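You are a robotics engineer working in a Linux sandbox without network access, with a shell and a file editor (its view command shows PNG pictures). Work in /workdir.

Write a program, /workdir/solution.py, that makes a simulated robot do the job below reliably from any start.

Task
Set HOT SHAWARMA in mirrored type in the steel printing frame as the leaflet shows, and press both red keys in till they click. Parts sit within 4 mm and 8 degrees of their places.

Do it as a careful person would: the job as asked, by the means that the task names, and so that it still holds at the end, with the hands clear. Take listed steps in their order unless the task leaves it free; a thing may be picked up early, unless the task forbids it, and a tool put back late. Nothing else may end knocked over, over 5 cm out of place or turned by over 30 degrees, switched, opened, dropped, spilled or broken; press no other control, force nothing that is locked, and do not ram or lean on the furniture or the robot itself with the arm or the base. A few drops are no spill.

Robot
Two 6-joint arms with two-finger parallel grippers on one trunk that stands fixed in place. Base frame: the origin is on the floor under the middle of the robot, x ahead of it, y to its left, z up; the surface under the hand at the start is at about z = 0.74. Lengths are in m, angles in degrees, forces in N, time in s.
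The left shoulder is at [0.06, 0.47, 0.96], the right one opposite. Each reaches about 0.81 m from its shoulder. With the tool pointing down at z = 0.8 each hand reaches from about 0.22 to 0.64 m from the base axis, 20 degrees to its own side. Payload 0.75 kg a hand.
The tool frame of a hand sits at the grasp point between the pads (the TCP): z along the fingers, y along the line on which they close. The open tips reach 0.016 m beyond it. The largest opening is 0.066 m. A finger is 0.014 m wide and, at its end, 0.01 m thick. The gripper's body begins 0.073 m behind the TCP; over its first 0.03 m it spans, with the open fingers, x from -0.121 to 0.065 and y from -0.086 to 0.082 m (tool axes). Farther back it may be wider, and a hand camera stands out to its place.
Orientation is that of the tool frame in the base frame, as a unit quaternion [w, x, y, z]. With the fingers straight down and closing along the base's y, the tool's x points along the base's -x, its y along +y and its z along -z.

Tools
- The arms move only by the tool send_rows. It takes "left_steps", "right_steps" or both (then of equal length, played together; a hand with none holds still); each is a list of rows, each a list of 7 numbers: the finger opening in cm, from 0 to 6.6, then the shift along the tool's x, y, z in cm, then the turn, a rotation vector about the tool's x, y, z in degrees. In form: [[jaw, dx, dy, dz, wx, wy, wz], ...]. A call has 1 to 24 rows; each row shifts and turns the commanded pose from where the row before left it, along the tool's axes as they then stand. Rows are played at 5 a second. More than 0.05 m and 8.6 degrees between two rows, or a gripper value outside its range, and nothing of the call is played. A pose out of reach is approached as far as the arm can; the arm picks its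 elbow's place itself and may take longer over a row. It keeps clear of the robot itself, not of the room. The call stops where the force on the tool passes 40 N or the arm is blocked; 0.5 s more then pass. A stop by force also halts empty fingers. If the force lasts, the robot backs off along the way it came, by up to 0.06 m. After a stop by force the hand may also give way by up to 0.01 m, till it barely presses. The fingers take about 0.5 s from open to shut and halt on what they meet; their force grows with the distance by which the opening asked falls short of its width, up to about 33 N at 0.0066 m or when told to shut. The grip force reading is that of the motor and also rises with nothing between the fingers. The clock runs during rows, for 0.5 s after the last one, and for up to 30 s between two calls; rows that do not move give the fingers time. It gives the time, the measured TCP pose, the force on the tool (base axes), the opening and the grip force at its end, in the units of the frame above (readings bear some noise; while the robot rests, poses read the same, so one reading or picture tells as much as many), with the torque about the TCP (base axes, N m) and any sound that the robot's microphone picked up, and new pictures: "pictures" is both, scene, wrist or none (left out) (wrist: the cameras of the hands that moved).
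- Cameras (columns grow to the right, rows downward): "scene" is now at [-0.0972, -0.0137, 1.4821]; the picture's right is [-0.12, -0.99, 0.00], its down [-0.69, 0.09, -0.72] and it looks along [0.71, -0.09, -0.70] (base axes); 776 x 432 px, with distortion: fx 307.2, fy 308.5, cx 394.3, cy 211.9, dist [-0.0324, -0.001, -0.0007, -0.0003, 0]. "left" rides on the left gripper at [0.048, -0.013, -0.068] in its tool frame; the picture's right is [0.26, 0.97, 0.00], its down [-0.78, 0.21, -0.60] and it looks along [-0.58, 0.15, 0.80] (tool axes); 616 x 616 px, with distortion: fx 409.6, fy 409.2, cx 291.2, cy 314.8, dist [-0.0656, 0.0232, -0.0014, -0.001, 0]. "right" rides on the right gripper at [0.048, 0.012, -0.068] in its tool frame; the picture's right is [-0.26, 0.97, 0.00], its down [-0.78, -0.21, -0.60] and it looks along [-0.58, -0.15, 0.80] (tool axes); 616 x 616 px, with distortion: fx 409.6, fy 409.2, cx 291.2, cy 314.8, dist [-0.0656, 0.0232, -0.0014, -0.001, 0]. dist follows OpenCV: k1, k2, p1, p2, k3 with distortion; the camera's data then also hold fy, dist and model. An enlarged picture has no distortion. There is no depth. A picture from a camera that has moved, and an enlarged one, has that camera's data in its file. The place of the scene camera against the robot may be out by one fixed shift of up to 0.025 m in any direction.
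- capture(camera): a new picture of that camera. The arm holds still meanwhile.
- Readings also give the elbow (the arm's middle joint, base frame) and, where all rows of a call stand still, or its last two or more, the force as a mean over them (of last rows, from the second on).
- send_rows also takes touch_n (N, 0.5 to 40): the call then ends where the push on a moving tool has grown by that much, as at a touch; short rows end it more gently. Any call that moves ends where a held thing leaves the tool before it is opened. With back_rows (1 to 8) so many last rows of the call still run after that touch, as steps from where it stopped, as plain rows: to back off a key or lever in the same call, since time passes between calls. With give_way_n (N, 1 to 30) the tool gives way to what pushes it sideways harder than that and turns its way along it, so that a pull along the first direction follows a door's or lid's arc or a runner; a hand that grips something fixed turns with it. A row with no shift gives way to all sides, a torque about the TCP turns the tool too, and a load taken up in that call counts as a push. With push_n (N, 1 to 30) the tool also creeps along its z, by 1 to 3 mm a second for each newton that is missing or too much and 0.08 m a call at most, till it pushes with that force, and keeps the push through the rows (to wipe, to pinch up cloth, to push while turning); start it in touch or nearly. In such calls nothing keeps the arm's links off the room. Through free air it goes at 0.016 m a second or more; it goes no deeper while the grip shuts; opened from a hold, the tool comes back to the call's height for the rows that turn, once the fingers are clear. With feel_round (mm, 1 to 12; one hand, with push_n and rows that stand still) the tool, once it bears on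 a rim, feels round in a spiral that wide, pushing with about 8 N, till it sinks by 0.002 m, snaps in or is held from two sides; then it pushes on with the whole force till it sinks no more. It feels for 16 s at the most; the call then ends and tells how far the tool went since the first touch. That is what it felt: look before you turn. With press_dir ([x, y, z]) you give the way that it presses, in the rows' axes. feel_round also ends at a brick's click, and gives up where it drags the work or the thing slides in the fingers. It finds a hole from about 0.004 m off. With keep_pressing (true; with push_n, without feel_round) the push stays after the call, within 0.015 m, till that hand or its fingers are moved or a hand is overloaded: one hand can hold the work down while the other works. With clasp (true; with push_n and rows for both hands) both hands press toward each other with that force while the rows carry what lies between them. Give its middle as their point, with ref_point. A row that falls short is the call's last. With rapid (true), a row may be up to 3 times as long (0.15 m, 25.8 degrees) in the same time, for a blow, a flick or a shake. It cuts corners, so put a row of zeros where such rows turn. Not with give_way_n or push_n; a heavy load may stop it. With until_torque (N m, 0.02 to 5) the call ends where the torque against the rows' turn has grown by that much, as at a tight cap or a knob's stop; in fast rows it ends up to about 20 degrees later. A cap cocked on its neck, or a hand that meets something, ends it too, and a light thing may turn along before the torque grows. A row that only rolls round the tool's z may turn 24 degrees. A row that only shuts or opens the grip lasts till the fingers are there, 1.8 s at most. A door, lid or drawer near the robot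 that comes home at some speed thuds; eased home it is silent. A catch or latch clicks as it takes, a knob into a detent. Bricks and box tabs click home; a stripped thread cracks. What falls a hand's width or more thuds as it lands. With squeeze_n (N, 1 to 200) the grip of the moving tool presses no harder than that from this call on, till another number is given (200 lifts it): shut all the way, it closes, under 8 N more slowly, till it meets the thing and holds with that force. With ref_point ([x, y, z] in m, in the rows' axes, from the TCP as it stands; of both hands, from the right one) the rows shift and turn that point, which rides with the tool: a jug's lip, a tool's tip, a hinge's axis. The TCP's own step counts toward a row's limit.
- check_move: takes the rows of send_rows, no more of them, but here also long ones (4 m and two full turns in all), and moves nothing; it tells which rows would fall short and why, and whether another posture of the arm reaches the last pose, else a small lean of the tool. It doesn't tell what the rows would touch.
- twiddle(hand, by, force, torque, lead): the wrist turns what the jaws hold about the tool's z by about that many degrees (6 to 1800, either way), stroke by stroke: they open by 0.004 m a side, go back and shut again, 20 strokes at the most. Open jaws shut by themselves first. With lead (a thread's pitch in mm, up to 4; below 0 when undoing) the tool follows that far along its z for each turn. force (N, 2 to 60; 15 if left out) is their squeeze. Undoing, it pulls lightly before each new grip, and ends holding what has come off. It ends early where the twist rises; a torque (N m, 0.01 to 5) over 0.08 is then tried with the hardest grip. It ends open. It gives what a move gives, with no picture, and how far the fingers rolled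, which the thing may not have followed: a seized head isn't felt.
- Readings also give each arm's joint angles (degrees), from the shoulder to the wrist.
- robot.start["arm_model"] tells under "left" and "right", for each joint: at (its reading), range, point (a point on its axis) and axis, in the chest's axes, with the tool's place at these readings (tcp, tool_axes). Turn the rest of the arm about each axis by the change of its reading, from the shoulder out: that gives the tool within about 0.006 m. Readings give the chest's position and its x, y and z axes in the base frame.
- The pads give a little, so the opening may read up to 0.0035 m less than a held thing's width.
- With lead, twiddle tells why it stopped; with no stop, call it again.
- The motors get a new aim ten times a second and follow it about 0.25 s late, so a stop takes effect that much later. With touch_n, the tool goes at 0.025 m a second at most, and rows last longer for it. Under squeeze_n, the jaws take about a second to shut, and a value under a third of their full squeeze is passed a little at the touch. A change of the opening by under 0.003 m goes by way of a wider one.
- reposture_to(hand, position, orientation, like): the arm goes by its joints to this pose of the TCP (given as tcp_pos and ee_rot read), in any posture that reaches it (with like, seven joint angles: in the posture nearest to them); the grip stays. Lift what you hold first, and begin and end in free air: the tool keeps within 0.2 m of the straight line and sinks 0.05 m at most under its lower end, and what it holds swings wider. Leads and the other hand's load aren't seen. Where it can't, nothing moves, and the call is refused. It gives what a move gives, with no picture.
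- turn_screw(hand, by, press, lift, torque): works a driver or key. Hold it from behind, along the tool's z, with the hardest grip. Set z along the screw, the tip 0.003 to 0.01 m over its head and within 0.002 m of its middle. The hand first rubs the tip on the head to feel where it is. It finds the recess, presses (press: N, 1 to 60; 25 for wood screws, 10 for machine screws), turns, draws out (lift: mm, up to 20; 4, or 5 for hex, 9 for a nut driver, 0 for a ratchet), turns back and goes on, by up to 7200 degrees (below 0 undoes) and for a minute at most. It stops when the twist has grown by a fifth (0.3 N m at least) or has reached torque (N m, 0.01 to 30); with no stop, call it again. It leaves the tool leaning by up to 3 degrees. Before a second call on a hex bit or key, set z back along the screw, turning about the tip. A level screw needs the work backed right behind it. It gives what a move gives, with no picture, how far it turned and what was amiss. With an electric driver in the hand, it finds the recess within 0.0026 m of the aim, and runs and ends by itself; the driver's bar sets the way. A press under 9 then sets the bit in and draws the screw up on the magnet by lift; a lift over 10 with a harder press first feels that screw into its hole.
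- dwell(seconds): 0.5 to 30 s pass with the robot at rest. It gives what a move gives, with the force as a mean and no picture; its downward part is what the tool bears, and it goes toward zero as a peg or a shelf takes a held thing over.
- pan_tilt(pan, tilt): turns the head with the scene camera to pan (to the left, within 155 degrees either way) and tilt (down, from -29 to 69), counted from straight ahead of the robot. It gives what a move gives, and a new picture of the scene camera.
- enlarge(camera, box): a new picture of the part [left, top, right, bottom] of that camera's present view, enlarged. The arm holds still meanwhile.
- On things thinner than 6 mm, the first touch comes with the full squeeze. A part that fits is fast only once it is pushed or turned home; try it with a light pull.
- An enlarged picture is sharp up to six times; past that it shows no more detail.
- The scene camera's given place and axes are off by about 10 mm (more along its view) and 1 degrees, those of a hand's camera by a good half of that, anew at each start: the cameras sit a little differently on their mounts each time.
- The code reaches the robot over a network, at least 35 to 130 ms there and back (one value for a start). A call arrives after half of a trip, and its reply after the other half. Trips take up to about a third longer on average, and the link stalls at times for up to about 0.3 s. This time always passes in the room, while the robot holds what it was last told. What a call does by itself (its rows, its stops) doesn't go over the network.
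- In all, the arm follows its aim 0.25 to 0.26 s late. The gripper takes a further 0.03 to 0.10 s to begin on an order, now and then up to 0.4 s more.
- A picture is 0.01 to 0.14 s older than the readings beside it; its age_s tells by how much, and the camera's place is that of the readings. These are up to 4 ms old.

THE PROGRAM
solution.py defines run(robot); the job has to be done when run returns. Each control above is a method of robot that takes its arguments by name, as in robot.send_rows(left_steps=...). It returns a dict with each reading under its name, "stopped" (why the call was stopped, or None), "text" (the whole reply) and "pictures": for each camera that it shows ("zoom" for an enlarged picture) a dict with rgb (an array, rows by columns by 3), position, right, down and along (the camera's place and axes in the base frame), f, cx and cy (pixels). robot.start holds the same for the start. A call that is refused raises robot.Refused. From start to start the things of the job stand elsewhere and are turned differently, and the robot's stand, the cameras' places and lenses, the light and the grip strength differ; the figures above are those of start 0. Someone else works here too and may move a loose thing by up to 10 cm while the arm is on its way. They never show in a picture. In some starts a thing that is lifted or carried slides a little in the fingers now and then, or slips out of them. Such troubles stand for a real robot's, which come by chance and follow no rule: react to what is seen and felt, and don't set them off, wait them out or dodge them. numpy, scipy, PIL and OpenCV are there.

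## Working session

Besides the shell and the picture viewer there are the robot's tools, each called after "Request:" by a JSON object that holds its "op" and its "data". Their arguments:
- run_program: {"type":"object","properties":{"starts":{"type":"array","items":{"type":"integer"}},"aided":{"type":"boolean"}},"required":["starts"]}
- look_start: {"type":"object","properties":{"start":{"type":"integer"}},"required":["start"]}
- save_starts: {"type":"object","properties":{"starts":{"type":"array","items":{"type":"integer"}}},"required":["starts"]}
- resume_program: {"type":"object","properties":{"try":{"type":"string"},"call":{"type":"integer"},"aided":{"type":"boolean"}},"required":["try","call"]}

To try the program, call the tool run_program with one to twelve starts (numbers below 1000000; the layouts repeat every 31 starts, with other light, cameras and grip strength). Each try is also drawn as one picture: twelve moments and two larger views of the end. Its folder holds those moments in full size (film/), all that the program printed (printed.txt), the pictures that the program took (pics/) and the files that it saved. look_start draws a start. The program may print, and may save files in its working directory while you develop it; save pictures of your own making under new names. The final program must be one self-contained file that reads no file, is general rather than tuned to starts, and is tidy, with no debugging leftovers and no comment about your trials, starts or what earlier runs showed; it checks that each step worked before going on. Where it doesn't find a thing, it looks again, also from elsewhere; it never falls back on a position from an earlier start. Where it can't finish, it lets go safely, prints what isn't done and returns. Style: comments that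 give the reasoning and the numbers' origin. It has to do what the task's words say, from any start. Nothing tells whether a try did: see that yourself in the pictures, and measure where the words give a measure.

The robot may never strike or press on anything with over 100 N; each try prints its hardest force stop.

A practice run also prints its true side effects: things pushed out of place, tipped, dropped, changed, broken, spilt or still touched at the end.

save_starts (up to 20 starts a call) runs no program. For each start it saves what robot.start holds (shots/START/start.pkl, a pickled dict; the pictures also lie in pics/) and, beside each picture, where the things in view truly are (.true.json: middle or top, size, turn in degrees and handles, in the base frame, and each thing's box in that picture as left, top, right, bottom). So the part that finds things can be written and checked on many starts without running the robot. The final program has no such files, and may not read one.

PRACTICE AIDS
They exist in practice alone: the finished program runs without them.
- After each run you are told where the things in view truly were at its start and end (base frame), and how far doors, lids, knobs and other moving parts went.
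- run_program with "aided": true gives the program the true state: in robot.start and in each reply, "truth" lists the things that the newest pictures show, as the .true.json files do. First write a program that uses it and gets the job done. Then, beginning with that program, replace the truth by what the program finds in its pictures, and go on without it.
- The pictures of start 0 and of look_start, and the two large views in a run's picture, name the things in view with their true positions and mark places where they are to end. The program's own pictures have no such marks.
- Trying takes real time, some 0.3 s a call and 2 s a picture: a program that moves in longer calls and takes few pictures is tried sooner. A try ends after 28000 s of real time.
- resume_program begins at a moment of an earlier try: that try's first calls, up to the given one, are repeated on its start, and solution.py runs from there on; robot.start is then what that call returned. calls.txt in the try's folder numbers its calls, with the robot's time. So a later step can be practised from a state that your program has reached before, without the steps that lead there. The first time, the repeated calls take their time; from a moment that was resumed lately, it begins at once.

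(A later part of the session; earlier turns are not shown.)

```bash
cd /workdir && cat src/a_geom.py src/b_model.py src/e_arm.py | cut -c1-140
```

```text
"""Sets HOT SHAWARMA in mirrored type in the printing frame, and locks both lines with the red keys.

The slots leave 0.6 mm of play, while the arms are soft and read their poses degrees amiss. So:

1. The scene camera finds the frame and the parts, and each hand looks at the blocks from eight
   postures. One fit over all these pictures tells where the fingers and cameras truly are.
2. The parts go in in the leaflet's order: the bar, the upper line, the lower line, the keys. Each is
   looked at again just before it is gripped, and in the fingers. One that no hand can both take
   and set is first put down where it can be gripped better.
3. A part is rolled into its slot and feels for the walls; a picture then shows whether it sits.
4. Each key is pressed till its click is heard, and the whole forme gets a last look.

After any mishap the robot frees its hand, looks the table over anew and goes on from what it sees.
Lengths are in metres and angles in radians, unless MM or DEG or a comment says otherwise.
"""

import collections
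import functools
import itertools
import re

import cv2
import numpy as np
from scipy.ndimage import gaussian_filter1d, map_coordinates
from scipy.spatial.transform import Rotation

MM = 0.001
DEG = np.pi / 180
UP = np.array([0.0, 0.0, 1.0])


# ----------------------------------------------------------------------------
# Rigid motions. A pose is a 4x4 matrix; a twist is (shift, rotation vector).
# ----------------------------------------------------------------------------

def pose(rotation=None, position=(0, 0, 0)):
    T = np.eye(4)
    if rotation is not None:
        T[:3, :3] = rotation
    T[:3, 3] = position
    return T


def inv(T):
    return pose(T[:3, :3].T, -T[:3, :3].T @ T[:3, 3])


def apply(T, points):
    return np.asarray(points) @ T[:3, :3].T + T[:3, 3]


def turn(vector):
    return cv2.Rodrigues(np.array(vector, float))[0]


def turn_of(rotation):
    return Rotation.from_matrix(rotation).as_rotvec()


def from_twist(twist):
    return pose(turn(twist[3:]), twist[:3])


def twist_of(T):
    return np.r_[T[:3, 3], turn_of(T[:3, :3])]


def shift(x=0.0, y=0.0, z=0.0):
    return pose(None, (x, y, z))


def spin(x=0.0, y=0.0, z=0.0):
    return pose(turn((x, y, z)))


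def yaw_of(T):
    return np.arctan2(T[1, 0], T[0, 0])


def wrap(angle, period=2 * np.pi):
    return (angle + period / 2) % period - period / 2


def adjoint(T):
    """Carries a twist from T's own axes into those that T is given in."""
    R = T[:3, :3]
    return np.block([[R, np.cross(T[:3, 3], R, axisb=0, axisc=0)], [np.zeros((3, 3)), R]])


def spread(shifts, turns):
    """Covariance of a twist from its standard deviations in mm and degrees."""
    return np.diag(np.r_[np.ones(3) * shifts * MM, np.ones(3) * turns * DEG] ** 2)


def box_corners(low, high, count=2):
    """A box's corners, or a lattice of so many points each way."""
    return np.array(list(itertools.product(*np.linspace(low, high, count).T)))


# ----------------------------------------------------------------------------
# The parts, as measured in enlarged pictures. Each has its origin in the middle
# of its underside, x along the line of type and y towards the letter's head.
# ----------------------------------------------------------------------------

TABLE = 0.74
DEPTH = 30 * MM          # every block and key, across the line
SHOULDER = 21 * MM       # height of the wooden body
FACE = 23 * MM           # height of the raised letter
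FRAME_HALF = np.array([103.2, 53.2]) * MM
BED_HALF = np.array([89.2, 39.2]) * MM
RIM = 18 * MM
BED = 6 * MM
NOTCH_HALF = np.array([97.2, 8.6]) * MM
LINE_Y = 23.6 * MM       # half the bar, 0.6 mm of play, half a block
MARK_X, MARK_HALF = -96.3 * MM, np.array([4.0, 11.0]) * MM   # red marks at the key end


def both_sides(half):
    return half + [(-x, y) for x, y in half[::-1]]


def both_ends(half):
    return half + [(-x, -y) for x, y in half]


def spit_outline():
    """A 53 mm rod with seven slices of meat, 5 mm apart, that grow towards +x."""
    top = [(-26.3, 0.8)]
    for i in range(7):
        x, y = -13.75 + 5 * i, 4 + 4 * i / 3
        top += [(x - 1.65, 0.8), (x - 1.65, y), (x + 1.65, y), (x + 1.65, 0.8)]
    top.append((26.3, 0.8))
    return top + [(x, -y) for x, y in top[::-1]]


# Width in mm, then the outline of the mirrored letter and those of its holes.
# N and E are spare type: they are known only so as not to be taken for others.
TYPE = {
    "H": (18, both_sides([(4.4, 1.7), (4.4, 13), (7.8, 13), (7.8, -13), (4.4, -13), (4.4, -1.7)])),
    "O": (19, both_sides([(4.5, 13), (8.3, 9.2), (8.3, -9.2), (4.5, -13)]),
          both_sides([(3.1, 9.6), (4.9, 7.8), (4.9, -7.8), (3.1, -9.6)])),
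    "T": (15, both_sides([(6.3, 13), (6.3, 9.6), (1.7, 9.6), (1.7, -13)])),
    "S": (16, both_ends([(-6.8, 5.5), (-6.8, 9.1), (-2.9, 13), (2.9, 13), (6.8, 9.1), (6.8, 2.1),
                         (3, -1.7), (-1.5, -1.7), (-3.4, -3.6), (-3.4, -7.7), (-1.5, -9.6),
                         (1.5, -9.6), (3.4, -7.7), (3.4, -5.5)])),
    "A": (20, both_sides([(2.9, 13), (8.5, -13), (5.1, -13), (3.7, -6.8)]),
          [(0, 8.6), (2.9, -3.5), (-2.9, -3.5)]),
    "W": (27, both_sides([(1.8, 8.3), (5.1, -5.8), (8.4, 13), (12, 13), (7.4, -13), (3, -13), (0.1, -0.2)])),
    "R": (17, [(7.3, 13), (7.3, -13), (3.9, -13), (3.9, -1.8), (1, -1.8), (-3.5, -13), (-7.3, -13),
               (-3.1, -1.8), (-7.3, 2.1), (-7.3, 9.2), (-3.5, 13)],
          [(3.9, 9.6), (3.9, 1.6), (-2.1, 1.6), (-3.9, 3.4), (-3.9, 7.8), (-2.1, 9.6)]),
    "M": (24, both_sides([(0.1, -2.2), (6.2, 13), (10.8, 13), (10.8, -13), (7.4, -13), (7.4, 5.8), (1.6, -7.4)])),
    "N": (21, both_ends([(-9.3, 13), (-5.9, 13), (-5.9, -6.2), (5.6, 13), (9.3, 13)])),
    "E": (14, [(-5.8, 13), (5.8, 13), (5.8, 9.6), (-2.4, 9.6), (-2.4, 1.7), (4, 1.7), (4, -1.7),
               (-2.4, -1.7), (-2.4, -9.6), (5.8, -9.6), (5.8, -13), (-5.8, -13)]),
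    "spit": (55, spit_outline()),
}
SIZE = {name: np.array([spec[0] * MM, DEPTH, SHOULDER]) for name, spec in TYPE.items()}
SIZE.update(key=np.array([14, 30, 20]) * MM, bar=np.array([193, 16, 12]) * MM,
            frame=np.r_[2 * FRAME_HALF, RIM])
SAME_BOTH_WAYS = {"H", "O", "S", "N", "key", "bar"}


def corners(name, margin=0.0):
    w, d, h = SIZE[name]
    top = FACE if name in TYPE else h
    return box_corners((-w / 2 - margin, -d / 2 - margin, 0), (w / 2 + margin, d / 2 + margin, top + margin))


BARE, GREY, WOOD, RED, YELLOW = range(5)    # colours: of the table, of steel and ink, and of the parts


def boxes(name):
    """A part as boxes: lowest corner, highest corner and colour."""
    if name != "frame":
        return [(*corners(name)[[0, -1]], {"key": RED, "bar": YELLOW}.get(name, WOOD))]
    (x, y), (u, v), (a, b) = FRAME_HALF, BED_HALF, MARK_HALF
    steel = [((-x, -y, 0), (x, y, BED)), ((-x, -y, 0), (x, -v, RIM)), ((-x, v, 0), (x, y, RIM)),
             ((-x, -y, 0), (-u, y, RIM)), ((u, -y, 0), (x, y, RIM))]
    marks = [((MARK_X - a, line - b, RIM), (MARK_X + a, line + b, RIM + 0.2 * MM), RED) for line in (-LINE_Y, LINE_Y)]
    return [(*box, GREY) for box in steel] + marks


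class Edges:
    """Sample points on the edges that a part shows to a camera. Across each, in the
    direction `out`, one colour channel of the picture is expected to fall."""

    def __init__(self, gap, least=0):
        self.gap, self.least, self.rows = gap, least, []

    def add(self, a, b, out, channel):
        self.rows.append((*a, *b, *out, CHANNELS.index(channel), self.gap))

    def add_box(self, size, eye, outline, crease=None, bevel=0.0):
        """A box's outline against the background, and the creases round its top.
        Rounded edges show inside the sharp ones, by `bevel` on the slant."""
        half, middle = size / 2 - bevel / 2, size[2] / 2 * UP
        axes = np.eye(3)
        for i, j in ((0, 1), (0, 2), (1, 2)):
            for si, sj in itertools.product((-1, 1), repeat=2):
                ni, nj, along = si * axes[i], sj * axes[j], axes[3 - i - j] * half
                centre = middle + (ni + nj) * half
                seen_i, seen_j = (eye - centre) @ ni > 0, (eye - centre) @ nj > 0
                if seen_i != seen_j:
                    self.add(centre - along, centre + along, nj if seen_i else ni, outline)
                elif seen_i and seen_j and nj[2] > 0 and crease:
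                    self.add(centre - along, centre + along, ni, crease)

    def array(self):
        """A row for each sample: its place, the edge's direction, `out` and the channel."""
        rows = np.array(self.rows, float).reshape(-1, 11)
        run = rows[:, 3:6] - rows[:, :3]
        length = np.linalg.norm(run, axis=1)
        counts = np.int32(np.maximum(np.round(length / rows[:, 10]), self.least))
        i = np.repeat(np.arange(len(rows)), counts)
        share = (np.arange(len(i)) - (np.cumsum(counts) - counts)[i] + 1) / (counts[i] + 1)
        return np.c_[rows[i, :3] + share[:, None] * run[i], run[i] / length[i, None], rows[i, 6:10]]


@functools.cache
def letter_edges(name):
    edges = Edges(1.6 * MM)
    for k, outline in enumerate(TYPE[name][1:]):
        points = np.array(outline, float) * MM
        clockwise = cv2.contourArea(np.float32(outline), True) < 0
        for a, b in zip(points, np.roll(points, -1, axis=0)):
            into_ink = np.array([b[1] - a[1], a[0] - b[0], 0]) * (1 if clockwise == (k == 0) else -1)
            edges.add((*a, FACE), (*b, FACE), into_ink / np.linalg.norm(into_ink), "ink")
    return edges.array()


def part_edges(name, eye, face=False):
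    """Edges of a part seen from `eye` (in the part's axes). Of a block in its line only the `face` shows."""
    edges = Edges(4 * MM, 14) if name == "bar" else Edges(1.6 * MM)    # the bar's short ends count like its sides
    if name not in TYPE:
        edges.add_box(SIZE[name], eye, "red" if name == "key" else "yellow", bevel=(0.6 if name == "key" else 0.2) * MM)
    elif not face:
        edges.add_box(SIZE[name], eye, "wood", "bright")
    if name not in TYPE or eye[2] < FACE:
        return edges.array()
    # The letter's flanks are dark too, so a flank that faces the eye ends at its foot.
    letter = letter_edges(name).copy()
    letter[((eye - letter[:, :3]) * letter[:, 6:9]).sum(1) < 0, 2] = SHOULDER
    return np.vstack([edges.array(), letter])


def model(name, face=False):
    return lambda eye: part_edges(name, eye, face)


def frame_edges(eye):
    edges = Edges(3.5 * MM)
    bevel = 0.3 * MM    # the rounded edges show this far inside the sharp ones
    outer, inner = FRAME_HALF - bevel, BED_HALF + bevel
    for i, s in itertools.product((0, 1), (-1, 1)):
        out, along, top = s * np.eye(3)[i], np.eye(3)[1 - i], RIM * UP
        # The walls mirror the table darkly, and make an edge where enough of them is in view.
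        middle, half = out * outer[i] + top, along * outer[1 - i]
        edges.add(middle - half, middle + half, out, "bright" if eye @ out - outer[i] > 0.12 * eye[2] else "steel")
        if inner[i] - eye @ out > 0.12 * eye[2]:
            middle, notch = out * inner[i] + top, along * (NOTCH_HALF[1] + bevel) * (i == 0)
            for t in (-1, 1):
                edges.add(middle + t * notch, middle + t * along * inner[1 - i], -out, "bright")
    edges.gap = 2 * MM
    ring = np.array([(1, 1), (1, -1), (-1, -1), (-1, 1), (1, 1)])
    for y in (-LINE_Y, LINE_Y):
        for p, q in zip(ring, ring[1:]):
            edges.add((*(p * MARK_HALF + (MARK_X, y)), RIM), (*(q * MARK_HALF + (MARK_X, y)), RIM),
                      (*(p + q) / 2, 0), "red")
    return edges.array()


def forme_edges(parts, eye):
    """Edges of the frame with these parts (name, pose) in it: what they leave in sight of it, and, for a hand's
    camera, which may see neither end, their faces. From afar the frame alone counts, as the parts may have shifted."""
    edges, faces = frame_edges(eye), []
    for name, T in parts:
        points, near = apply(inv(T), edges[:, :3]), apply(inv(T), eye)
        entries = (corners(name, 1 * MM)[[0, -1], None] - points) / (near - points + 1e-9)
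        edges = edges[np.maximum(entries.min(0).max(1), 0) > entries.max(0).min(1)]
        if name in TYPE and 0.4 > near[2] - FACE > 0.7 * np.hypot(*near[:2]):    # seen flatly, a letter is all flanks
            face = part_edges(name, near, face=True)[::4]
            face = face[np.abs(face[:, 3]) > 0.5] if name == "spit" else face    # one slice looks like the next
            R = T[:3, :3]
            faces.append(np.c_[apply(T, face[:, :3]), face[:, 3:6] @ R.T, face[:, 6:9] @ R.T, face[:, 9]])
    return np.vstack([edges, *faces])


# Felt against a wall, a finger ends in a square block, 14 mm wide and 9.5 mm thick,
# 16 mm beyond the TCP. To the camera it tapers, to an edge 4.4 mm nearer the camera's side.
TIP = np.array([-0.5, 0, 16]) * MM
PAD_HALF, PAD_THICK = 7.2 * MM, 9.5 * MM


def finger_outline(side, opening, back):
    """A finger's outline as the hand's camera sees it, to `back` behind the tip (tool's axes)."""
    tip = TIP + np.array([(9.4, 1.2, 0), (9.4, -0.25, 0), (-0.6, -0.25, 0)]) * MM
    points = np.vstack([tip[0] + back * np.array([0.24, 0.32, -1]), tip, tip[2] + back * np.array([-0.3, 0.073, -1])])
    return (points + (0, opening / 2, 0)) * (1, side, 1)


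def finger_edges(opening):
    edges = Edges(1.2 * MM)
    for side in (-1, 1):
        a, b, c, d, e = finger_outline(side, opening, 20 * MM)
        for p, q, inward in ((a, b, (-1, -side, -0.5)), (c, d, (0, side, -1)), (d, e, (1, side, 0))):
            edges.add(p, q, inward, "bright")
    return edges.array()


# ----------------------------------------------------------------------------
# An arm: where it truly is, and how to bring it somewhere in spite of its soft joints
# ----------------------------------------------------------------------------

DOWN = np.diag([-1.0, 1.0, -1.0])    # the tool's axes with the fingers down, at heading 0
WRIST = 0.2                          # from the wrist's centre to the TCP
WIDEST = 66 * MM


class Trouble(Exception):
    """A step did not work out, and the robot has to look again before it goes on."""


def hand_pose(position, heading, lean=(0, 0, 0)):
    return pose(turn(lean) @ turn(heading * UP) @ DOWN, position)


def lean_of(T):
    return np.cross(-UP, T[:3, 2]) / np.sinc(np.arccos(np.clip(-T[2, 2], -1, 1)) / np.pi)


def heading_of(T):
    return yaw_of(turn(-lean_of(T)) @ T[:3, :3] @ DOWN)


class Chain:
    """The six joints of an arm, as the robot describes them."""

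    def __init__(self, model, chest):
        self.joints = [i for i, axis in enumerate(model["axis"]) if any(axis)]
        self.rest, self.range = (np.array(model[key])[self.joints] * DEG for key in ("at", "range"))
        self.points = apply(chest, np.array(model["point"])[self.joints])
        self.axes = np.array([chest[:3, :3] @ model["axis"][i] / np.linalg.norm(model["axis"][i]) for i in self.joints])
        self.tool = chest @ pose(Rotation.from_matrix(np.transpose(model["tool_axes"])).as_matrix(), model["tcp"])
        self.shoulder = self.points[1]
        upper = self.points[2] - self.shoulder
        self.lengths = np.linalg.norm([upper, self.to_wrist(self.tool) - upper], axis=1)
        # The least slope of the upper arm.
        self.lowest = np.arcsin(upper[2] / self.lengths[0]) - (self.range[1, 1] - self.rest[1])

    def forward(self, q):
        """The tool's pose, its Jacobian, and gravity's torque on each joint."""
        T, axes, points = np.eye(4), np.zeros((6, 3)), np.zeros((6, 3))
        for j, angle in enumerate(q - self.rest):
            axes[j], points[j] = T[:3, :3] @ self.axes[j], apply(T, self.points[j])
            R = turn(self.axes[j] * angle)
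            T = T @ pose(R, self.points[j] - R @ self.points[j])
        T = T @ self.tool
        # Upper arm, forearm and hand are taken as 9 N each, at their middles.
        middles = (points[[1, 2, 4]] + (points[2], points[4], T[:3, 3])) / 2
        levers = (middles - points[:, None]) * (np.array([1, 2, 5]) >= np.arange(6)[:, None])[..., None]
        torque = (axes * np.cross(levers.sum(1), -9 * UP)).sum(1)
        return T, np.c_[np.cross(axes, T[:3, 3] - points), axes].T, torque

    def to_wrist(self, T):
        return T[:3, 3] - WRIST * T[:3, 2] - self.shoulder

    def margins(self, T):
        """How much further the shoulder could lower the arm (that, not its length, limits its reach),
        and how much steeper than the forearm the hand points; in line with it the wrist would spin."""
        wrist, (upper, fore) = self.to_wrist(T), self.lengths
        stretch = np.linalg.norm(wrist)
        cosine = (upper ** 2 + stretch ** 2 - fore ** 2) / (2 * upper * stretch)
        if cosine > 0.99:
            return -np.inf, np.inf
        slope = np.arcsin(wrist[2] / stretch) + np.arccos(cosine)
        out = np.array([wrist[0], wrist[1], 0]) / np.hypot(*wrist[:2])
        forearm = (wrist - upper * (np.cos(slope) * out + np.sin(slope) * UP)) / fore
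        return slope - self.lowest, np.arcsin(forearm[2] * (out @ T[:3, 2]) - (out @ forearm) * T[2, 2])

    def bearing(self, T):
        """The direction in which the arm points, and the hand's heading against that."""
        x, y, _ = self.to_wrist(T)
        return np.array([np.arctan2(y, x), wrap(heading_of(T) - np.arctan2(y, x))])

    def inverse(self, T, q=None):
        if q is None:
            q = self.rest.copy()
            q[[0, 5]] += (self.bearing(T) - self.bearing(self.tool)) * np.sign(self.axes[[0, 5], 2])
        for _ in range(15):
            F, J, _ = self.forward(q)
            miss = np.r_[T[:3, 3] - F[:3, 3], turn_of(T[:3, :3] @ F[:3, :3].T)]
            if np.abs(miss).max() < 1e-6:
                break
            q = q + np.clip(np.linalg.solve(J.T @ J + 1e-6 * np.eye(6), J.T @ miss), -0.4, 0.4)
        return q

    def way(self, start, goal, pace):
        """Poses from start to goal, a row apart. The hand turns the way that its wrist can."""
        headings = [self.bearing(T).sum() for T in (start, goal)]
        ends = np.array([np.r_[T[:3, 3], h, lean_of(T)] for T, h in zip((start, goal), headings)])
        change = ends[1] - ends[0]
        count = int(max(np.linalg.norm(change[:3]) / pace, np.linalg.norm(change[3:]) / (7 * DEG))) + 1
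        return [hand_pose(p[:3], p[3], p[4:]) for p in np.linspace(*ends, count + 1)[1:]]


class Arm:
    # The unknown errors, by their likely size: the joints' zeros, their bending per N m,
    # the place of the stand, and the camera's seat on the hand (most along its view).
    DOUBT = np.r_[np.array([1.5, 1.5, 1.5, 3, 3, 3]) * DEG, np.array([0.01, 0.1, 0.15, 0.6, 0.6, 0.01]) * DEG,
                  np.array([6, 6, 3]) * MM, np.array([0.4, 0.4, 0.4]) * DEG,
                  np.array([6, 6, 12]) * MM, np.array([0.6, 0.6, 0.6]) * DEG]
    # Measured lag of each joint behind its aim: droop per N m, and friction, which grows with the load.
    DROOP = 0.12 * DEG
    FRICTION = np.array([0.22, 0.17, 0.15, 0.12, 0.08, 0.22]) * DEG
    FRICTION_PER_NM = np.array([0, 0.066, 0.08, 0, 0, 0]) * DEG
    LEVERS = np.array([0.5, 0.5, 0.35, 0.2, 0.2, 0.05])    # from each joint to the work, roughly

    def __init__(self, robot, side):
        start = robot.start
        self.robot, self.side = robot, side
        self.chain = Chain(start["arm_model"][side], pose(np.transpose(start["chest axes"]), start["chest position"]))
        self.errors = np.zeros(len(self.DOUBT))
        self.lead = np.zeros(6)    # how far each joint's aim is ahead of it, droop aside
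        self.opening = WIDEST
        self.clicks = 0
        self.note(start)
        self.seat = inv(self.chain.forward(self.q)[0]) @ View(start["pictures"][side]).given

    def note(self, reply):
        """Takes in a reply. The joint readings are rounded, so the tool's pose is used to refine them."""
        w, x, y, z = reply[self.side + "_ee_rot"]
        q = np.array(reply[self.side + "_joint angles"])[self.chain.joints] * DEG
        T, J, _ = self.chain.forward(q)
        self.read = pose(Rotation.from_quat((x, y, z, w)).as_matrix(), reply[self.side + "_tcp_pos"])
        miss = np.r_[self.read[:3, 3] - T[:3, 3], turn_of(self.read[:3, :3] @ T[:3, :3].T)]
        weighted = J.T @ np.linalg.inv(spread(0.1, 0.07))
        self.q = q + np.linalg.solve(weighted @ J + np.eye(6) / (0.035 * DEG) ** 2, weighted @ miss)
        self.width, self.force = reply[self.side + "_width"], np.array(reply[self.side + "_ft_force"])

    def true(self, q, errors=None):
        """The tool's true pose at these joint readings."""
        errors = self.errors if errors is None else errors
        bent = q + errors[:6] + errors[6:12] * self.chain.forward(q)[2]
        stand = shift(*self.chain.shoulder) @ from_twist(errors[12:18]) @ shift(*-self.chain.shoulder)
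        return stand @ self.chain.forward(bent)[0]

    @property
    def tool(self):
        return self.true(self.q)

    def mount(self, errors=None):
        """The camera's pose in the tool's axes."""
        return self.seat @ from_twist((self.errors if errors is None else errors)[18:])

    def camera(self, view, errors=None):
        return self.true(view.q, errors) @ self.mount(errors)

    def joints_for(self, T, q=None):
        """The joint readings at which the tool is truly at T."""
        q = self.q if q is None else q
        for _ in range(3):
            q = self.chain.inverse(self.chain.forward(q)[0] @ inv(self.true(q)) @ T, q)
        return q

    def look(self):
        """A picture is older than the readings that come with it, so it counts only if the arm stands still."""
        for _ in range(4):
            view = View(self.robot.capture(camera=self.side)["pictures"][self.side])
            drift = twist_of(inv(self.read @ self.seat) @ view.given)
            log("STILL", np.linalg.norm(drift[:3]) / MM, np.linalg.norm(drift[3:]) / DEG)
            if np.linalg.norm(drift[:3]) < 1 * MM and np.linalg.norm(drift[3:]) < 0.4 * DEG:
                break
            log("MOVING", self.q / DEG)
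            self.note(self.robot.dwell(seconds=0.5))
        view.owner, view.q = self, self.chain.inverse(view.given @ inv(self.seat), self.q)
        view.T = self.camera(view)
        self.hide_fingers(view, inv(self.mount()))
        return view

    def hide_fingers(self, view, tool):
        view.hidden[:] = 0
        for side in (-1, 1):
            knuckle = (box_corners((0, 2, -62), (24, 20, -39)) * MM + (0, self.width / 2, 0)) * (1, side, 1)
            view.cover(view.hidden, apply(tool, finger_outline(side, self.width, 0.07)), 4)
            view.cover(view.hidden, apply(tool, knuckle), 4)

    def send(self, rows, **options):
        reply = self.robot.send_rows(**{self.side + "_steps": np.array(rows).tolist()}, **options)
        self.note(reply)
        log("STOP", reply["stopped"], self.force, len(rows), self.opening / MM) if reply["stopped"] else 0
        self.clicks += bool(re.search("heard:.*(snap|click)", reply["text"]))
        return reply

    def friction(self, q):
        return self.FRICTION + self.FRICTION_PER_NM * np.abs(self.chain.forward(q)[2])

    def aim(self, q, lead):
        """The commanded pose that holds the joints at q."""
        return self.chain.forward(q + lead - self.DROOP * self.chain.forward(q)[2])[0]

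    def follow(self, poses, touching=False, rest=0, **options):
        """Takes the tool through true poses. Each joint's aim leads it by its friction, the way
        it has to turn; without that a small move would leave some joints stuck and swing the
        hand sideways. In free air a joint that falls short is aimed anew from where it is;
        when `touching`, the shortfall is the push on the work, and is kept in mind."""
        while True:
            q, lead = self.q, np.clip(self.lead, -self.friction(self.q), self.friction(self.q))
            aim, rows, sent = self.aim(self.q, self.lead), [], 0
            for T in poses:
                goal = self.joints_for(T, q)
                moves = np.abs(goal - q) * self.LEVERS > 0.25 * MM
                ahead = np.where(moves, np.sign(goal - q) * self.friction(goal), lead)
                step = twist_of(inv(aim) @ self.aim(goal, ahead))
                # Besides the limits of a row: a nearly straight elbow has to turn fast, and would swing on.
                parts = int(max(np.linalg.norm(step[:3]) / 0.049, np.linalg.norm(step[3:]) / (8.5 * DEG),
                                min(abs(goal[2] - q[2]) / (10 * DEG), 4))) + 1
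                if len(rows) + parts + rest > 24 and rows:
                    break
                move, swing = step[:3] / parts, step[3:] / parts
                rows += [np.r_[self.opening * 100, turn(-k * swing) @ move * 100, swing / DEG] for k in range(parts)]
                q, lead, aim, sent = goal, ahead, self.aim(goal, ahead), sent + 1
            poses, before = poses[sent:], self.q
            reply = self.send(rows + [np.r_[self.opening * 100, np.zeros(6)]] * (0 if poses else rest), **options)
            self.lead = lead + q - self.q
            if reply["stopped"]:
                self.lead = self.DROOP * self.chain.forward(self.q)[2]    # the aim is now the measured pose
                raise Trouble(reply["stopped"])
            if not touching:
                dragged = (self.q - before) * np.sign(lead) > 0.08 * DEG
                self.lead = np.clip(np.where(dragged, lead, self.lead), -self.friction(q), self.friction(q))
            if not poses:
                return reply

    def go(self, *goals, pace=0.04, **options):
        poses = [self.tool]
        for goal in goals:
            if np.abs(goal - poses[-1]).max() > 1e-6:
                poses += self.chain.way(poses[-1], goal, pace)
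        return self.follow(poses[1:] or poses, **options)

    def grip(self, opening, **options):
        self.opening = opening
        return self.send([[opening * 100, 0, 0, 0, 0, 0, 0]], **options)

    def miss(self, goal, point=TIP):
        return apply(self.tool, point) - apply(goal, point)


class Head:
    """The scene camera. Its errors are a twist: up to 25 mm of shift, 10 mm more, and a degree."""
    DOUBT = np.r_[np.array([15, 15, 20]) * MM, np.array([0.8, 0.8, 0.8]) * DEG]

    def __init__(self, robot):
        self.robot, self.errors = robot, np.zeros(6)
        # At this tilt the whole table lies in the middle of the picture.
        self.whole = View(robot.pan_tilt(pan=0, tilt=52)["pictures"]["scene"])

    def camera(self, view, errors=None):
        return view.given @ from_twist(self.errors if errors is None else errors)

    def look(self, low, high):
        """An enlarged picture of the table between two corners."""
        self.whole.T = self.camera(self.whole)
        pixels = np.clip(self.whole.pixels(box_corners((*low, TABLE), (*high, TABLE + FACE))), 0, self.whole.size - 1)
        box = [int(v) for v in (*pixels.min(0), *pixels.max(0))]
        view = View(self.robot.enlarge(camera="scene", box=box)["pictures"]["zoom"])
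        view.owner, view.T = self, self.camera(view)
        return view
```

```bash
cd /workdir && cat src/f_calibrate.py src/h_plan.py | cut -c1-140
```

```text
# ----------------------------------------------------------------------------
# Calibration. The readings are off by degrees and the slots leave 0.6 mm, so the
# errors of both arms and of the scene camera are worked out from pictures of the parts.
# ----------------------------------------------------------------------------

def adjust(views):
    """Least squares over all sightings for the cameras' errors and the things' places on the table.
    view.sightings maps a thing, or None for the hand's own fingers, to its Fit."""
    owners = list(dict.fromkeys(view.owner for view in views))
    things = list(dict.fromkeys(thing for view in views for thing in view.sightings if thing))
    flat = np.eye(6)[:, [0, 1, 5]]
    # Each picture may be off by itself too, by what the model of the arm leaves out.
    doubts = ([owner.DOUBT for owner in owners] + [np.array([0.05, 0.05, 0.3])] * len(things)
              + [np.sqrt(np.diag(spread(0.25, 0.05)))] * len(views))
    ends = np.cumsum([len(d) for d in doubts])
    part = {key: slice(end - len(d), end) for key, d, end in zip(owners + things + views, doubts, ends)}
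    prior, x = np.concatenate(doubts) ** -2, np.zeros(ends[-1])
    for owner in owners:
        x[part[owner]] = owner.errors
    starts = {thing: thing.T for thing in things}
    for tolerance in (1e4, 1e3, 100, 20, 10):
        H, g = np.diag(prior), -prior * x
        for view in views:
            owner = view.owner
            T = owner.camera(view)
            slope = np.array([twist_of(inv(T) @ owner.camera(view, owner.errors + 1e-5 * e))
                              for e in np.eye(len(owner.errors))]).T / 1e-5
            view.T = T @ from_twist(x[part[view]])
            for thing, fit in view.sightings.items():
                seen = inv(view.T) @ thing.T if thing else inv(owner.mount())
                J = np.zeros((6, len(x)))
                if thing:
                    J[:, part[thing]], J[:, part[view]] = flat, -adjoint(inv(seen))
                    J[:, part[owner]] = J[:, part[view]] @ slope
                else:
                    J[:, part[owner]][:, -6:] = -adjoint(inv(seen))
                miss = twist_of(inv(seen) @ fit.free)
                # A wrong fit, or a thing that has been moved, loses its say step by step.
                fit.misfit = miss @ fit.weight @ miss
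                weighted = J.T @ fit.weight / (1 + fit.misfit / tolerance)
                H, g = H + weighted @ J, g + weighted @ miss
        x += np.linalg.solve(H, g)
        for owner in owners:
            owner.errors = x[part[owner]].copy()
        for thing in things:
            thing.T = starts[thing] @ from_twist(flat @ x[part[thing]])


def fit_fingers(arm, view):
    """The tool's pose in the camera's axes: first the shift that puts the most contrast
    across the fingers' outline, then the fit."""
    edges, tool = finger_edges(arm.width), inv(arm.mount())
    light = np.log(view.light(3))
    moves = np.array(list(itertools.product(range(-16, 17), range(-16, 17), range(-26, 27, 2)))) * MM
    contrast = 0
    for edge, side in itertools.product(edges[::4], (-1, 1)):
        point = apply(tool, edge[:3] + side * 1.5 * MM * edge[6:9])
        pixels = np.int32(np.clip(view.project(point + moves), 0, view.size - 1))
        contrast = contrast - side * light[pixels[:, 1], pixels[:, 0]]
    return Fit(view, lambda eye: edges, shift(*moves[contrast.argmax()]) @ tool, spread(3, 0.5), 10, 0 * view.hidden)


def facing_like(name, T, other):
    """T, turned round if the part looks the same both ways and that brings it nearer the other pose."""
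    return T @ spin(z=np.pi) if name in SAME_BOTH_WAYS and T[:3, 0] @ other[:3, 0] < 0 else T


def sight(view, things, slip):
    """Fits every thing that should be in the picture, if it is within `slip` of its place."""
    sightings = {}
    for thing in things:
        seen = inv(view.T) @ thing.T
        near = view.owner.__class__ is Head or 0.04 < seen[2, 3] < 0.3
        in_view = view.inside(view.project(apply(seen, corners(thing.name)))).sum()
        if near and in_view >= (2 if thing.name == "bar" else 6):
            fit = fit_part(view, thing.name, seen, spread(slip / MM, 2), np.clip(slip * view.f[0] / seen[2, 3], 4, 16))
            if fit.good(0.65):
                sightings[thing] = fit
    return sightings


def add_hand_view(views, view, things):
    """Brings one more picture of a hand's camera into the calibration."""
    fingers = fit_fingers(view.owner, view)
    own = {None: fingers} if fingers.good(0.75) else {}
    if own:
        view.owner.hide_fingers(view, fingers.T)
    # The letters are told apart by their faces, so they are recognised however far off the readings are.
    view.sightings = dict(own)
    for found in find_type(view, view.T[:2, 3] - 0.2, view.T[:2, 3] + 0.2, spread([0, 0, 10], [4, 4, 0])):
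        known = min(things, key=lambda t: np.linalg.norm(t.at - found.at) + (t.name != found.name))
        T = facing_like(found.name, found.T, known.T)
        if (known.name == found.name and found.score > 0.65 and np.linalg.norm(known.at - found.at) < 0.07
                and abs(wrap(yaw_of(T) - yaw_of(known.T))) < 15 * DEG):
            view.sightings[known] = fit_part(view, known.name, inv(view.T) @ T, spread(3, 3), 4)
    views.append(view)
    adjust(views)
    view.sightings = {**own, **view.sightings, **sight(view, things, 3 * MM)}
    adjust(views)


# ----------------------------------------------------------------------------
# Choosing an arm, a grasp and a way. Costs are 0 for what is easy and infinite for
# what cannot be done; setting a part down to grip it anew costs 8.
# ----------------------------------------------------------------------------

MIDDLE = np.array([0.41, 0.0, TABLE])    # where both hands work best


class Place:
    """Where a part belongs, in the frame's axes, and the places of its line."""

    def __init__(self, name, T, line):
        self.name, self.T, self.line = name, T, line
        self.before = line[-1] if line else None
        self.part = None    # once it is filled: the part's pose as last seen, in the frame's axes
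        self.locked = False
        self.failed = []    # what has been tried on it in vain

    def gap(self):
        """How far the part stands short of being packed against the closed end."""
        return self.T[0, 3] - self.part[0, 3]


def leaflet():
    """The places in the leaflet's order. Lines are filled from the end without the red marks."""
    lines = []
    for y, names in ((LINE_Y, ["spit", *"HOT", "spit", "key"]), (-LINE_Y, [*"SHAWARMA", "key"])):
        line, x = [], BED_HALF[0]
        for name in names:
            # Both spits turn their thick end to the word between them.
            yaw = np.pi if name == "spit" and not line else 0.0
            line.append(Place(name, shift(x - SIZE[name][0] / 2, y, BED) @ spin(z=yaw), line))
            x -= SIZE[name][0]
        lines.append(line)
    return [Place("bar", shift(z=BED), []), *lines[0][:-1], *lines[1][:-1], lines[0][-1], lines[1][-1]]


class Grasp:
    """A pinch from above, with the hand turned by `quarter` right angles against the part: even
    ones take it across the line, as the frame demands. A `tilt` in the plane of the pads gains reach,
    and a `roll` across it some more. The pinch may be moved `aside` along the part, and where
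    room is short it is made `tight`: narrow, and one or two steps higher. A part that has
    fallen over is taken by what is its top in that `stance`."""
    TILTS = np.arange(-15, 46, 5) * DEG

    def __init__(self, arm, name, quarter, tilt, aside=0.0, tight=0, roll=0.0, stance=STANCES[0]):
        self.arm, self.name, self.quarter, self.tilt, self.roll = arm, name, quarter, tilt, roll
        self.kind = (arm.side, quarter, np.sign(aside), tight, np.sign(roll))
        axes = stance @ spin(z=quarter * np.pi / 2)
        length, width, top = SIZE[name] @ np.abs(axes[:3, :3])
        self.width = width + (name in TYPE) * abs(axes[2, 1]) * (FACE - SHOULDER)
        self.opening = min(self.width + (6 if tight else 12) * MM + 6 * MM * abs(roll), WIDEST)
        self.lie = np.eye(4)    # the part's pose, from a spot on the table, when it is let go there
        self.cost = (tilt / (20 * DEG)) ** 2 + 15 * (aside / length) ** 2 + 3 * tight + abs(roll) / (4 * DEG)
        # Held by its top 9.5 mm, a block sinks almost to the bed before the fingertips meet the rim.
        # A leaning pad's lower corner keeps that height, and the middle of what it covers keeps its place.
        height = top - (9.5 - 2.5 * tight) * MM + PAD_HALF * abs(np.sin(tilt))
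        tip = shift(z=SIZE[name][2] / 2) @ axes @ shift(aside + (top - height) / 2 * np.tan(tilt), 0, height - top / 2)
        self.tool, self.squared = (tip @ spin(x=r) @ hand_pose((0, 0, 0), 0, (0, -tilt, 0)) @ shift(*-TIP)
                                   for r in (roll, 0))    # in the part's axes; a light part turns square with the pads

    @staticmethod
    def asides(name):
        """Steps along a part. The bar may have room for the fingers only near an end."""
        return (0, -1, 1, -2, 2, -3, 3) if name == "bar" else (0, -1, 1)

    @classmethod
    def for_frame(cls, arms, name):
        """The grasps that can set a part in its line, with the pads 2.5 mm clear of the block before it."""
        grasps = []
        for arm, quarter, tilt in itertools.product(arms, (0, 2), cls.TILTS):
            plain = cls(arm, name, quarter, tilt)
            most = SIZE[name][0] / 2 - 1.5 * MM
            asides = {(quarter - 1) * np.cos(yaw) * np.clip(plain.overhang(spin(z=yaw)) + 2.5 * MM, 0, most)
                      for yaw in facings(name)}
            grasps += [cls(arm, name, quarter, tilt, aside) for aside in sorted(asides)]
        return grasps

    @classmethod
    def any_way(cls, arms, name):
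        """All grasps that can lift a part."""
        quarters, kinds = range(0, 4, 1 + (name == "bar")), ((0, 0), (1, 0), (0, -20), (0, -10), (0, 10), (0, 20))
        ways = itertools.product(arms, quarters, cls.TILTS, cls.asides(name), kinds)
        return [cls(arm, name, quarter, tilt, aside * min(SIZE[name][quarter % 2] / 4, 22 * MM), tight, roll * DEG)
                for arm, quarter, tilt, aside, (tight, roll) in ways]

    @classmethod
    def righting(cls, arms, thing):
        """Grasps for a part that lies anyhow. Camera and bracket let the hand lean from -30 to 45 degrees
        over the table; swung from the one to the other, it tips the part so far that it falls onto its next side."""
        name, grasps = thing.name, []
        stance = max(STANCES, key=lambda stance: (thing.T @ stance)[2, 2])
        leans = [(tilt, tilt) for tilt in range(-30, 46, 15)] + [(45, -30), (-30, 45)]
        ways = itertools.product(arms, range(4), leans, cls.asides(name), range(3))
        for arm, quarter, (tilt, lean), aside, tight in ways:
            grasp = cls(arm, name, quarter, tilt * DEG, aside * (22 if name == "bar" else 4) * MM, tight, stance=stance)
            lie = hand_pose((0, 0, 0), 0, (0, -lean * DEG, 0)) @ inv(grasp.tool)
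            points = apply(lie, corners(name))
            grasp.lie = shift(*-points.mean(0)[:2], -points[:, 2].min()) @ lie
            grasp.cost += 25 * (1 - round(abs(lie[2, 2]) if name == "bar" else lie[2, 2]))
            if grasp.width < WIDEST - 6 * MM:
                grasps.append(grasp)
        return grasps

    def load(self):
        return apply(inv(self.tool), box_corners(*corners(self.name)[[0, -1]], 9 if self.name == "bar" else 3))

    def pad_sides(self):
        """Points along both edges of a pad, from its tip up, in the part's axes."""
        return apply(self.tool, TIP + [(x, 0, -back * MM) for x in (-PAD_HALF, PAD_HALF) for back in range(20)])

    def overhang(self, facing):
        """How far the pads stand out over the part's leading side, as far up as a neighbour would reach."""
        pads = apply(facing, self.pad_sides())
        return pads[pads[:, 2] < SHOULDER - 1 * MM, 0].max(initial=-1) - SIZE[self.name][0] / 2


def facings(name):
    return (0, np.pi) if name in SAME_BOTH_WAYS else (0,)


class Entry:
    """How a held part goes into a slot with less play than the arm has scatter. It is rolled so that
    one edge hangs lower; that edge dips into the slot, well clear of its walls, and is brought
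    sideways against one of them; there the part goes down and rights itself. Little slides under
    load, for the soft arm would stick. The bar is also pitched, to find one notch before the other.

    Steps are (x, y, z) of the part's underside from its place in mm, x towards the end that it is
    to touch and y towards its low side, then the shares of the full roll and pitch. A step of 3 mm
    in x or y feels for a wall; later steps count from where that was met."""

    def __init__(self, place, grasp, yaw, side):
        self.place, self.grasp, self.side = place, grasp, side
        self.facing = pose(place.T[:3, :3]) @ spin(z=yaw)
        bar = place.name == "bar"
        self.end = -np.sign((self.facing @ grasp.tool)[0, 0]) if bar else 1    # of the bar, the end in view
        self.roll, self.pitch = (15 * DEG, 3 * DEG) if bar else (11 * DEG, 0)
        # Pushing against the loose bar widens the slot.
        self.cost = 3.0 * (side * place.T[1, 3] > 0) + (grasp.tilt / (14 * DEG)) ** 2
        self.cost += np.interp(self.overhang() / MM, (-2.4, -1, -0.9), (0, 5, np.inf))

    def overhang(self):
        """Pads that stand out over the block before would land on it, or pinch it too."""
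        return self.grasp.overhang(self.facing) if self.place.before else -1.0

    def last_height(self):
        """How high the part still is when the fingertips are 2 mm over the rim."""
        tips = self.grasp.pad_sides()[:, 2].min()
        return 1.5 if self.place.name == "bar" else max((RIM - BED - tips) / MM + 2, 1.5)

    def steps(self):
        """The rim stands 12 mm over the bed; the low edge hangs 3 mm under the middle, the bar's 2 mm."""
        x, z = -7 - (max(self.place.before.gap() / MM, 0) if self.place.before else 0), self.last_height()
        if self.place.name == "bar":
            return [(-3.3, -4, 20, 1, 1), (-3.3, -4, 14, 1, 1), (3, -4, 14, 1, 1), (0.5, -4, 10, 1, 0),
                    (0, 3, 10, 1, 0), (-0.3, 0, 8, 0.75, 0), (-0.6, 0, z, 0, 0)]
        if self.place.name == "key":
            # Its slot is short as well, so it goes down along the last block.
            return [(x, -4, 18, 1, 0), (3, -4, 17, 1, 0), (0.5, -4, 11, 1, 0), (0, 3, 11, 1, 0),
                    (-0.3, 0, 7, 0.8, 0), (-0.8, 0, z, 0, 0)]
        return [(x, -4, 19, 1, 0), (x, -4, 11, 1, 0), (x, 3, 11, 1, 0), (x, 0, max(z, 7), 0.8, 0),
                (x, 0, z, 0, 0), (3, 0, z, 0, 0)]

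    def tool(self, frame, x, y, z, rolled=0, pitched=0):
        return (frame @ shift(*self.place.T[:3, 3]) @ shift(self.end * x * MM, self.side * y * MM, z * MM)
                @ spin(x=-self.side * self.roll * rolled) @ spin(y=self.end * self.pitch * pitched)
                @ self.facing @ self.grasp.tool)

    def where(self, frame):
        part = inv(frame) @ self.grasp.arm.tool @ inv(self.grasp.tool)
        return (part[:3, 3] - self.place.T[:3, 3]) * (self.end, self.side, 1) / MM


def strain(arm, T):
    """How awkward a pose of the tool is for the arm."""
    spare, bend = np.divide(arm.chain.margins(T), DEG)
    if not 2 < spare < 75 or bend < -10 or T[2, 2] > -np.cos(52 * DEG):
        return np.inf
    twist = abs(arm.chain.bearing(T)[1]) / DEG
    if twist > 160:
        return np.inf
    return (max(16 - spare, 0) / 6) ** 2 + (max(15 - bend, 0) / 8) ** 2 + (max(twist - 135, 0) / 20) ** 2


def crowding(relief, T, opening=None):
    """How near the hand comes to other things; the fingers count if their opening is given."""
    fingers, body = (apply(T, points) for points in hand_points(opening or 0.0))
    cost = np.interp(relief.leeway(body), (0, 5 * MM, 20 * MM), (np.inf, 6, 0))
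    cost += sum(price for margin, over, price in ((5, 1, np.inf), (10, 5, 5), (20, 12, 1))
                if relief.headroom(body, margin * MM).min() < over * MM)
    # Clutter is mostly lower than the map has it, so the fingers may feel their way down at its edge.
    for margin, price in ((0, 12), (2.5, 8), (5, 3)) if opening else ():
        share = np.mean(relief.headroom(fingers, margin * MM) < 0)
        cost += np.inf if margin == 0 and share > 0.15 else price * (share > 0) * (1 + 10 * share)
    return cost


def picks(grasps, thing, relief, tried):
    """Those of the grasps that can take a thing from where it is, with their costs.
    What has been `tried` there in vain costs more."""
    failed = [kind for at, kind in tried if np.linalg.norm(at - thing.middle) < 15 * MM]
    costs = {g: g.cost + strain(g.arm, thing.T @ g.tool) + 6 * failed.count(g.kind) for g in grasps}
    costs = {g: cost + crowding(relief, thing.T @ g.tool, g.opening) for g, cost in costs.items() if cost < np.inf}
    return {g: cost for g, cost in costs.items() if cost < np.inf}


def best_entry(grasp, place, frame, relief):
    best = (np.inf, None)
    for yaw, side in itertools.product(facings(place.name), (-1, 1)):
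        entry = Entry(place, grasp, yaw, side)
        poses = [entry.tool(frame, -4, -4, 12, 1), entry.tool(frame, 2, 2, 3)]
        cost = entry.cost + 2 * max(strain(grasp.arm, T) for T in poses)
        if cost < best[0]:
            best = min(best, (cost + max(crowding(relief, T) for T in poses), entry), key=lambda o: o[0])
    return best


def best_rest(firsts, seconds, near, relief):
    """Where on the bare table one of the first grasps can leave a part for one of the second.
    Both are given with their costs; the answer is the cost, the first grasp and the part's pose."""
    def few(costs):
        kinds = {}
        for grasp in sorted(costs, key=costs.get):
            kinds.setdefault((grasp.arm, grasp.quarter, round(grasp.lie[2, 2])), (costs[grasp], grasp))
        return list(kinds.values())

    def rate(grasps, T):
        return [(cost + strain(g.arm, T @ g.lie @ g.squared), g) for cost, g in grasps]

    firsts, seconds = few(firsts), few(seconds)
    spots = Grid((0.25, -0.33), (0.56, 0.3), 0.02).points(TABLE + MM).reshape(-1, 3)
    spots = spots[relief.headroom(spots, 22 * MM) > 0]
    options = []
    for spot, yaw in itertools.product(spots[::len(spots) // 70 + 1], np.arange(0, 360, 30) * DEG):
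        T = on_table(*spot[:2], yaw)
        then, second = min(rate(seconds, T), key=lambda o: o[0], default=(np.inf, None))
        then += 6 * np.linalg.norm(spot - near)
        options += [(cost + then, first, second, T) for cost, first in rate(firsts, T)]
    best = (np.inf, None, None)
    for cost, first, second, T in sorted(options, key=lambda o: o[0]):
        if cost >= best[0]:
            break
        if relief.headroom(apply(T @ first.lie @ first.tool, first.load()) + MM * UP, 10 * MM).min() > 0:
            cost += sum(crowding(relief, T @ g.lie @ g.squared, g.opening) for g in (first, second))
            best = min(best, (cost, first, T @ first.lie), key=lambda o: o[0])
    return best


def best_stroke(arms, thing, ways, relief, tipping=False):
    """How to draw an edge of the closed fingertips 23 mm over a part's top, in one of these directions and
    towards free room: the cost, the arm, and the tool's first and last pose in the part's axes. So touched, a part
    slides. For `tipping` the bar off its side, the sloping ends of the fingers bear on its leading edge instead."""
    core = apply(thing.T, box_corners(*corners(thing.name, -2 * MM)[[0, -1]], 9) + 2 * MM * UP)
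    depth = cast(thing.name, boxes(thing.name)[0], thing.T[None], thing.middle + UP, np.float32([-UP]))[0].item()
    top = thing.middle + (1 - depth) * UP
    options = []
    whims = np.random.default_rng().random(len(ways)) * 3    # so that a second stroke differs from the first
    for way, whim in zip(ways, whims):
        move = spin(z=way)[:3, 0] * 23 * MM
        price = sum(50 * np.mean(relief.headroom(core + move * share, 0) < 0) for share in (0.3, 0.6, 1, 1.4))
        price += whim + 40 * (np.linalg.norm(top + move - MIDDLE) - np.linalg.norm(top - MIDDLE))
        for arm, half, tilt in itertools.product(arms, (0, np.pi), (-15, 15, 30, 45)):
            if tipping and not -45 < tilt * np.cos(half) < 0:
                continue
            ahead, edge = (SIZE["bar"][2] / 2, 0) if tipping else (0, np.sign(tilt) * PAD_HALF)
            T = (shift(*top) @ spin(z=way) @ hand_pose((ahead, 0, 0), 0) @ spin(z=half) @ spin(y=-tilt * DEG)
                 @ shift(*-TIP) @ shift(-edge))
            ends = np.array([T, shift(*move) @ T])
            cost = sum(strain(arm, P) + crowding(relief, shift(z=2 * MM) @ P, 1 * MM) for P in ends)
            options.append((price + abs(tilt) / 15 + cost, arm, inv(thing.T) @ ends))
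    return min(options, key=lambda o: o[0])


def route(arm, goal, relief, load):
    """Poses from where the tool is to the goal, high enough for hand and load to clear everything
    by 12 mm. Near a leaflet the hand may have to draw back before it turns."""
    start = arm.tool
    hand = np.vstack([*hand_points(max(arm.opening, round(arm.width, 2))), *load])
    best = (np.inf, None)
    for back in (0, 0.05, 0.1, 0.16):
        stops = [start] + [shift(x=-np.clip(T[0, 3] - 0.38, 0, back)) @ T for T in (start, goal)] + [goal]
        poses = [start] + [T for a, b in zip(stops, stops[1:]) for T in arm.chain.way(a, b, 0.015)]
        points = np.array([apply(T, hand) for T in poses])
        lift, leeway = np.clip(12 * MM - relief.headroom(points, 10 * MM).min(), 0, 0.15), relief.leeway(points)
        cost = lift + 0.1 * back + 20 * max(0, min(leeway[0], leeway[-1], 0.02) - leeway.min() - 3 * MM)
        if cost < best[0]:
            best = (cost, [shift(z=lift) @ T for T in stops] + [goal])
    return best[1]
```

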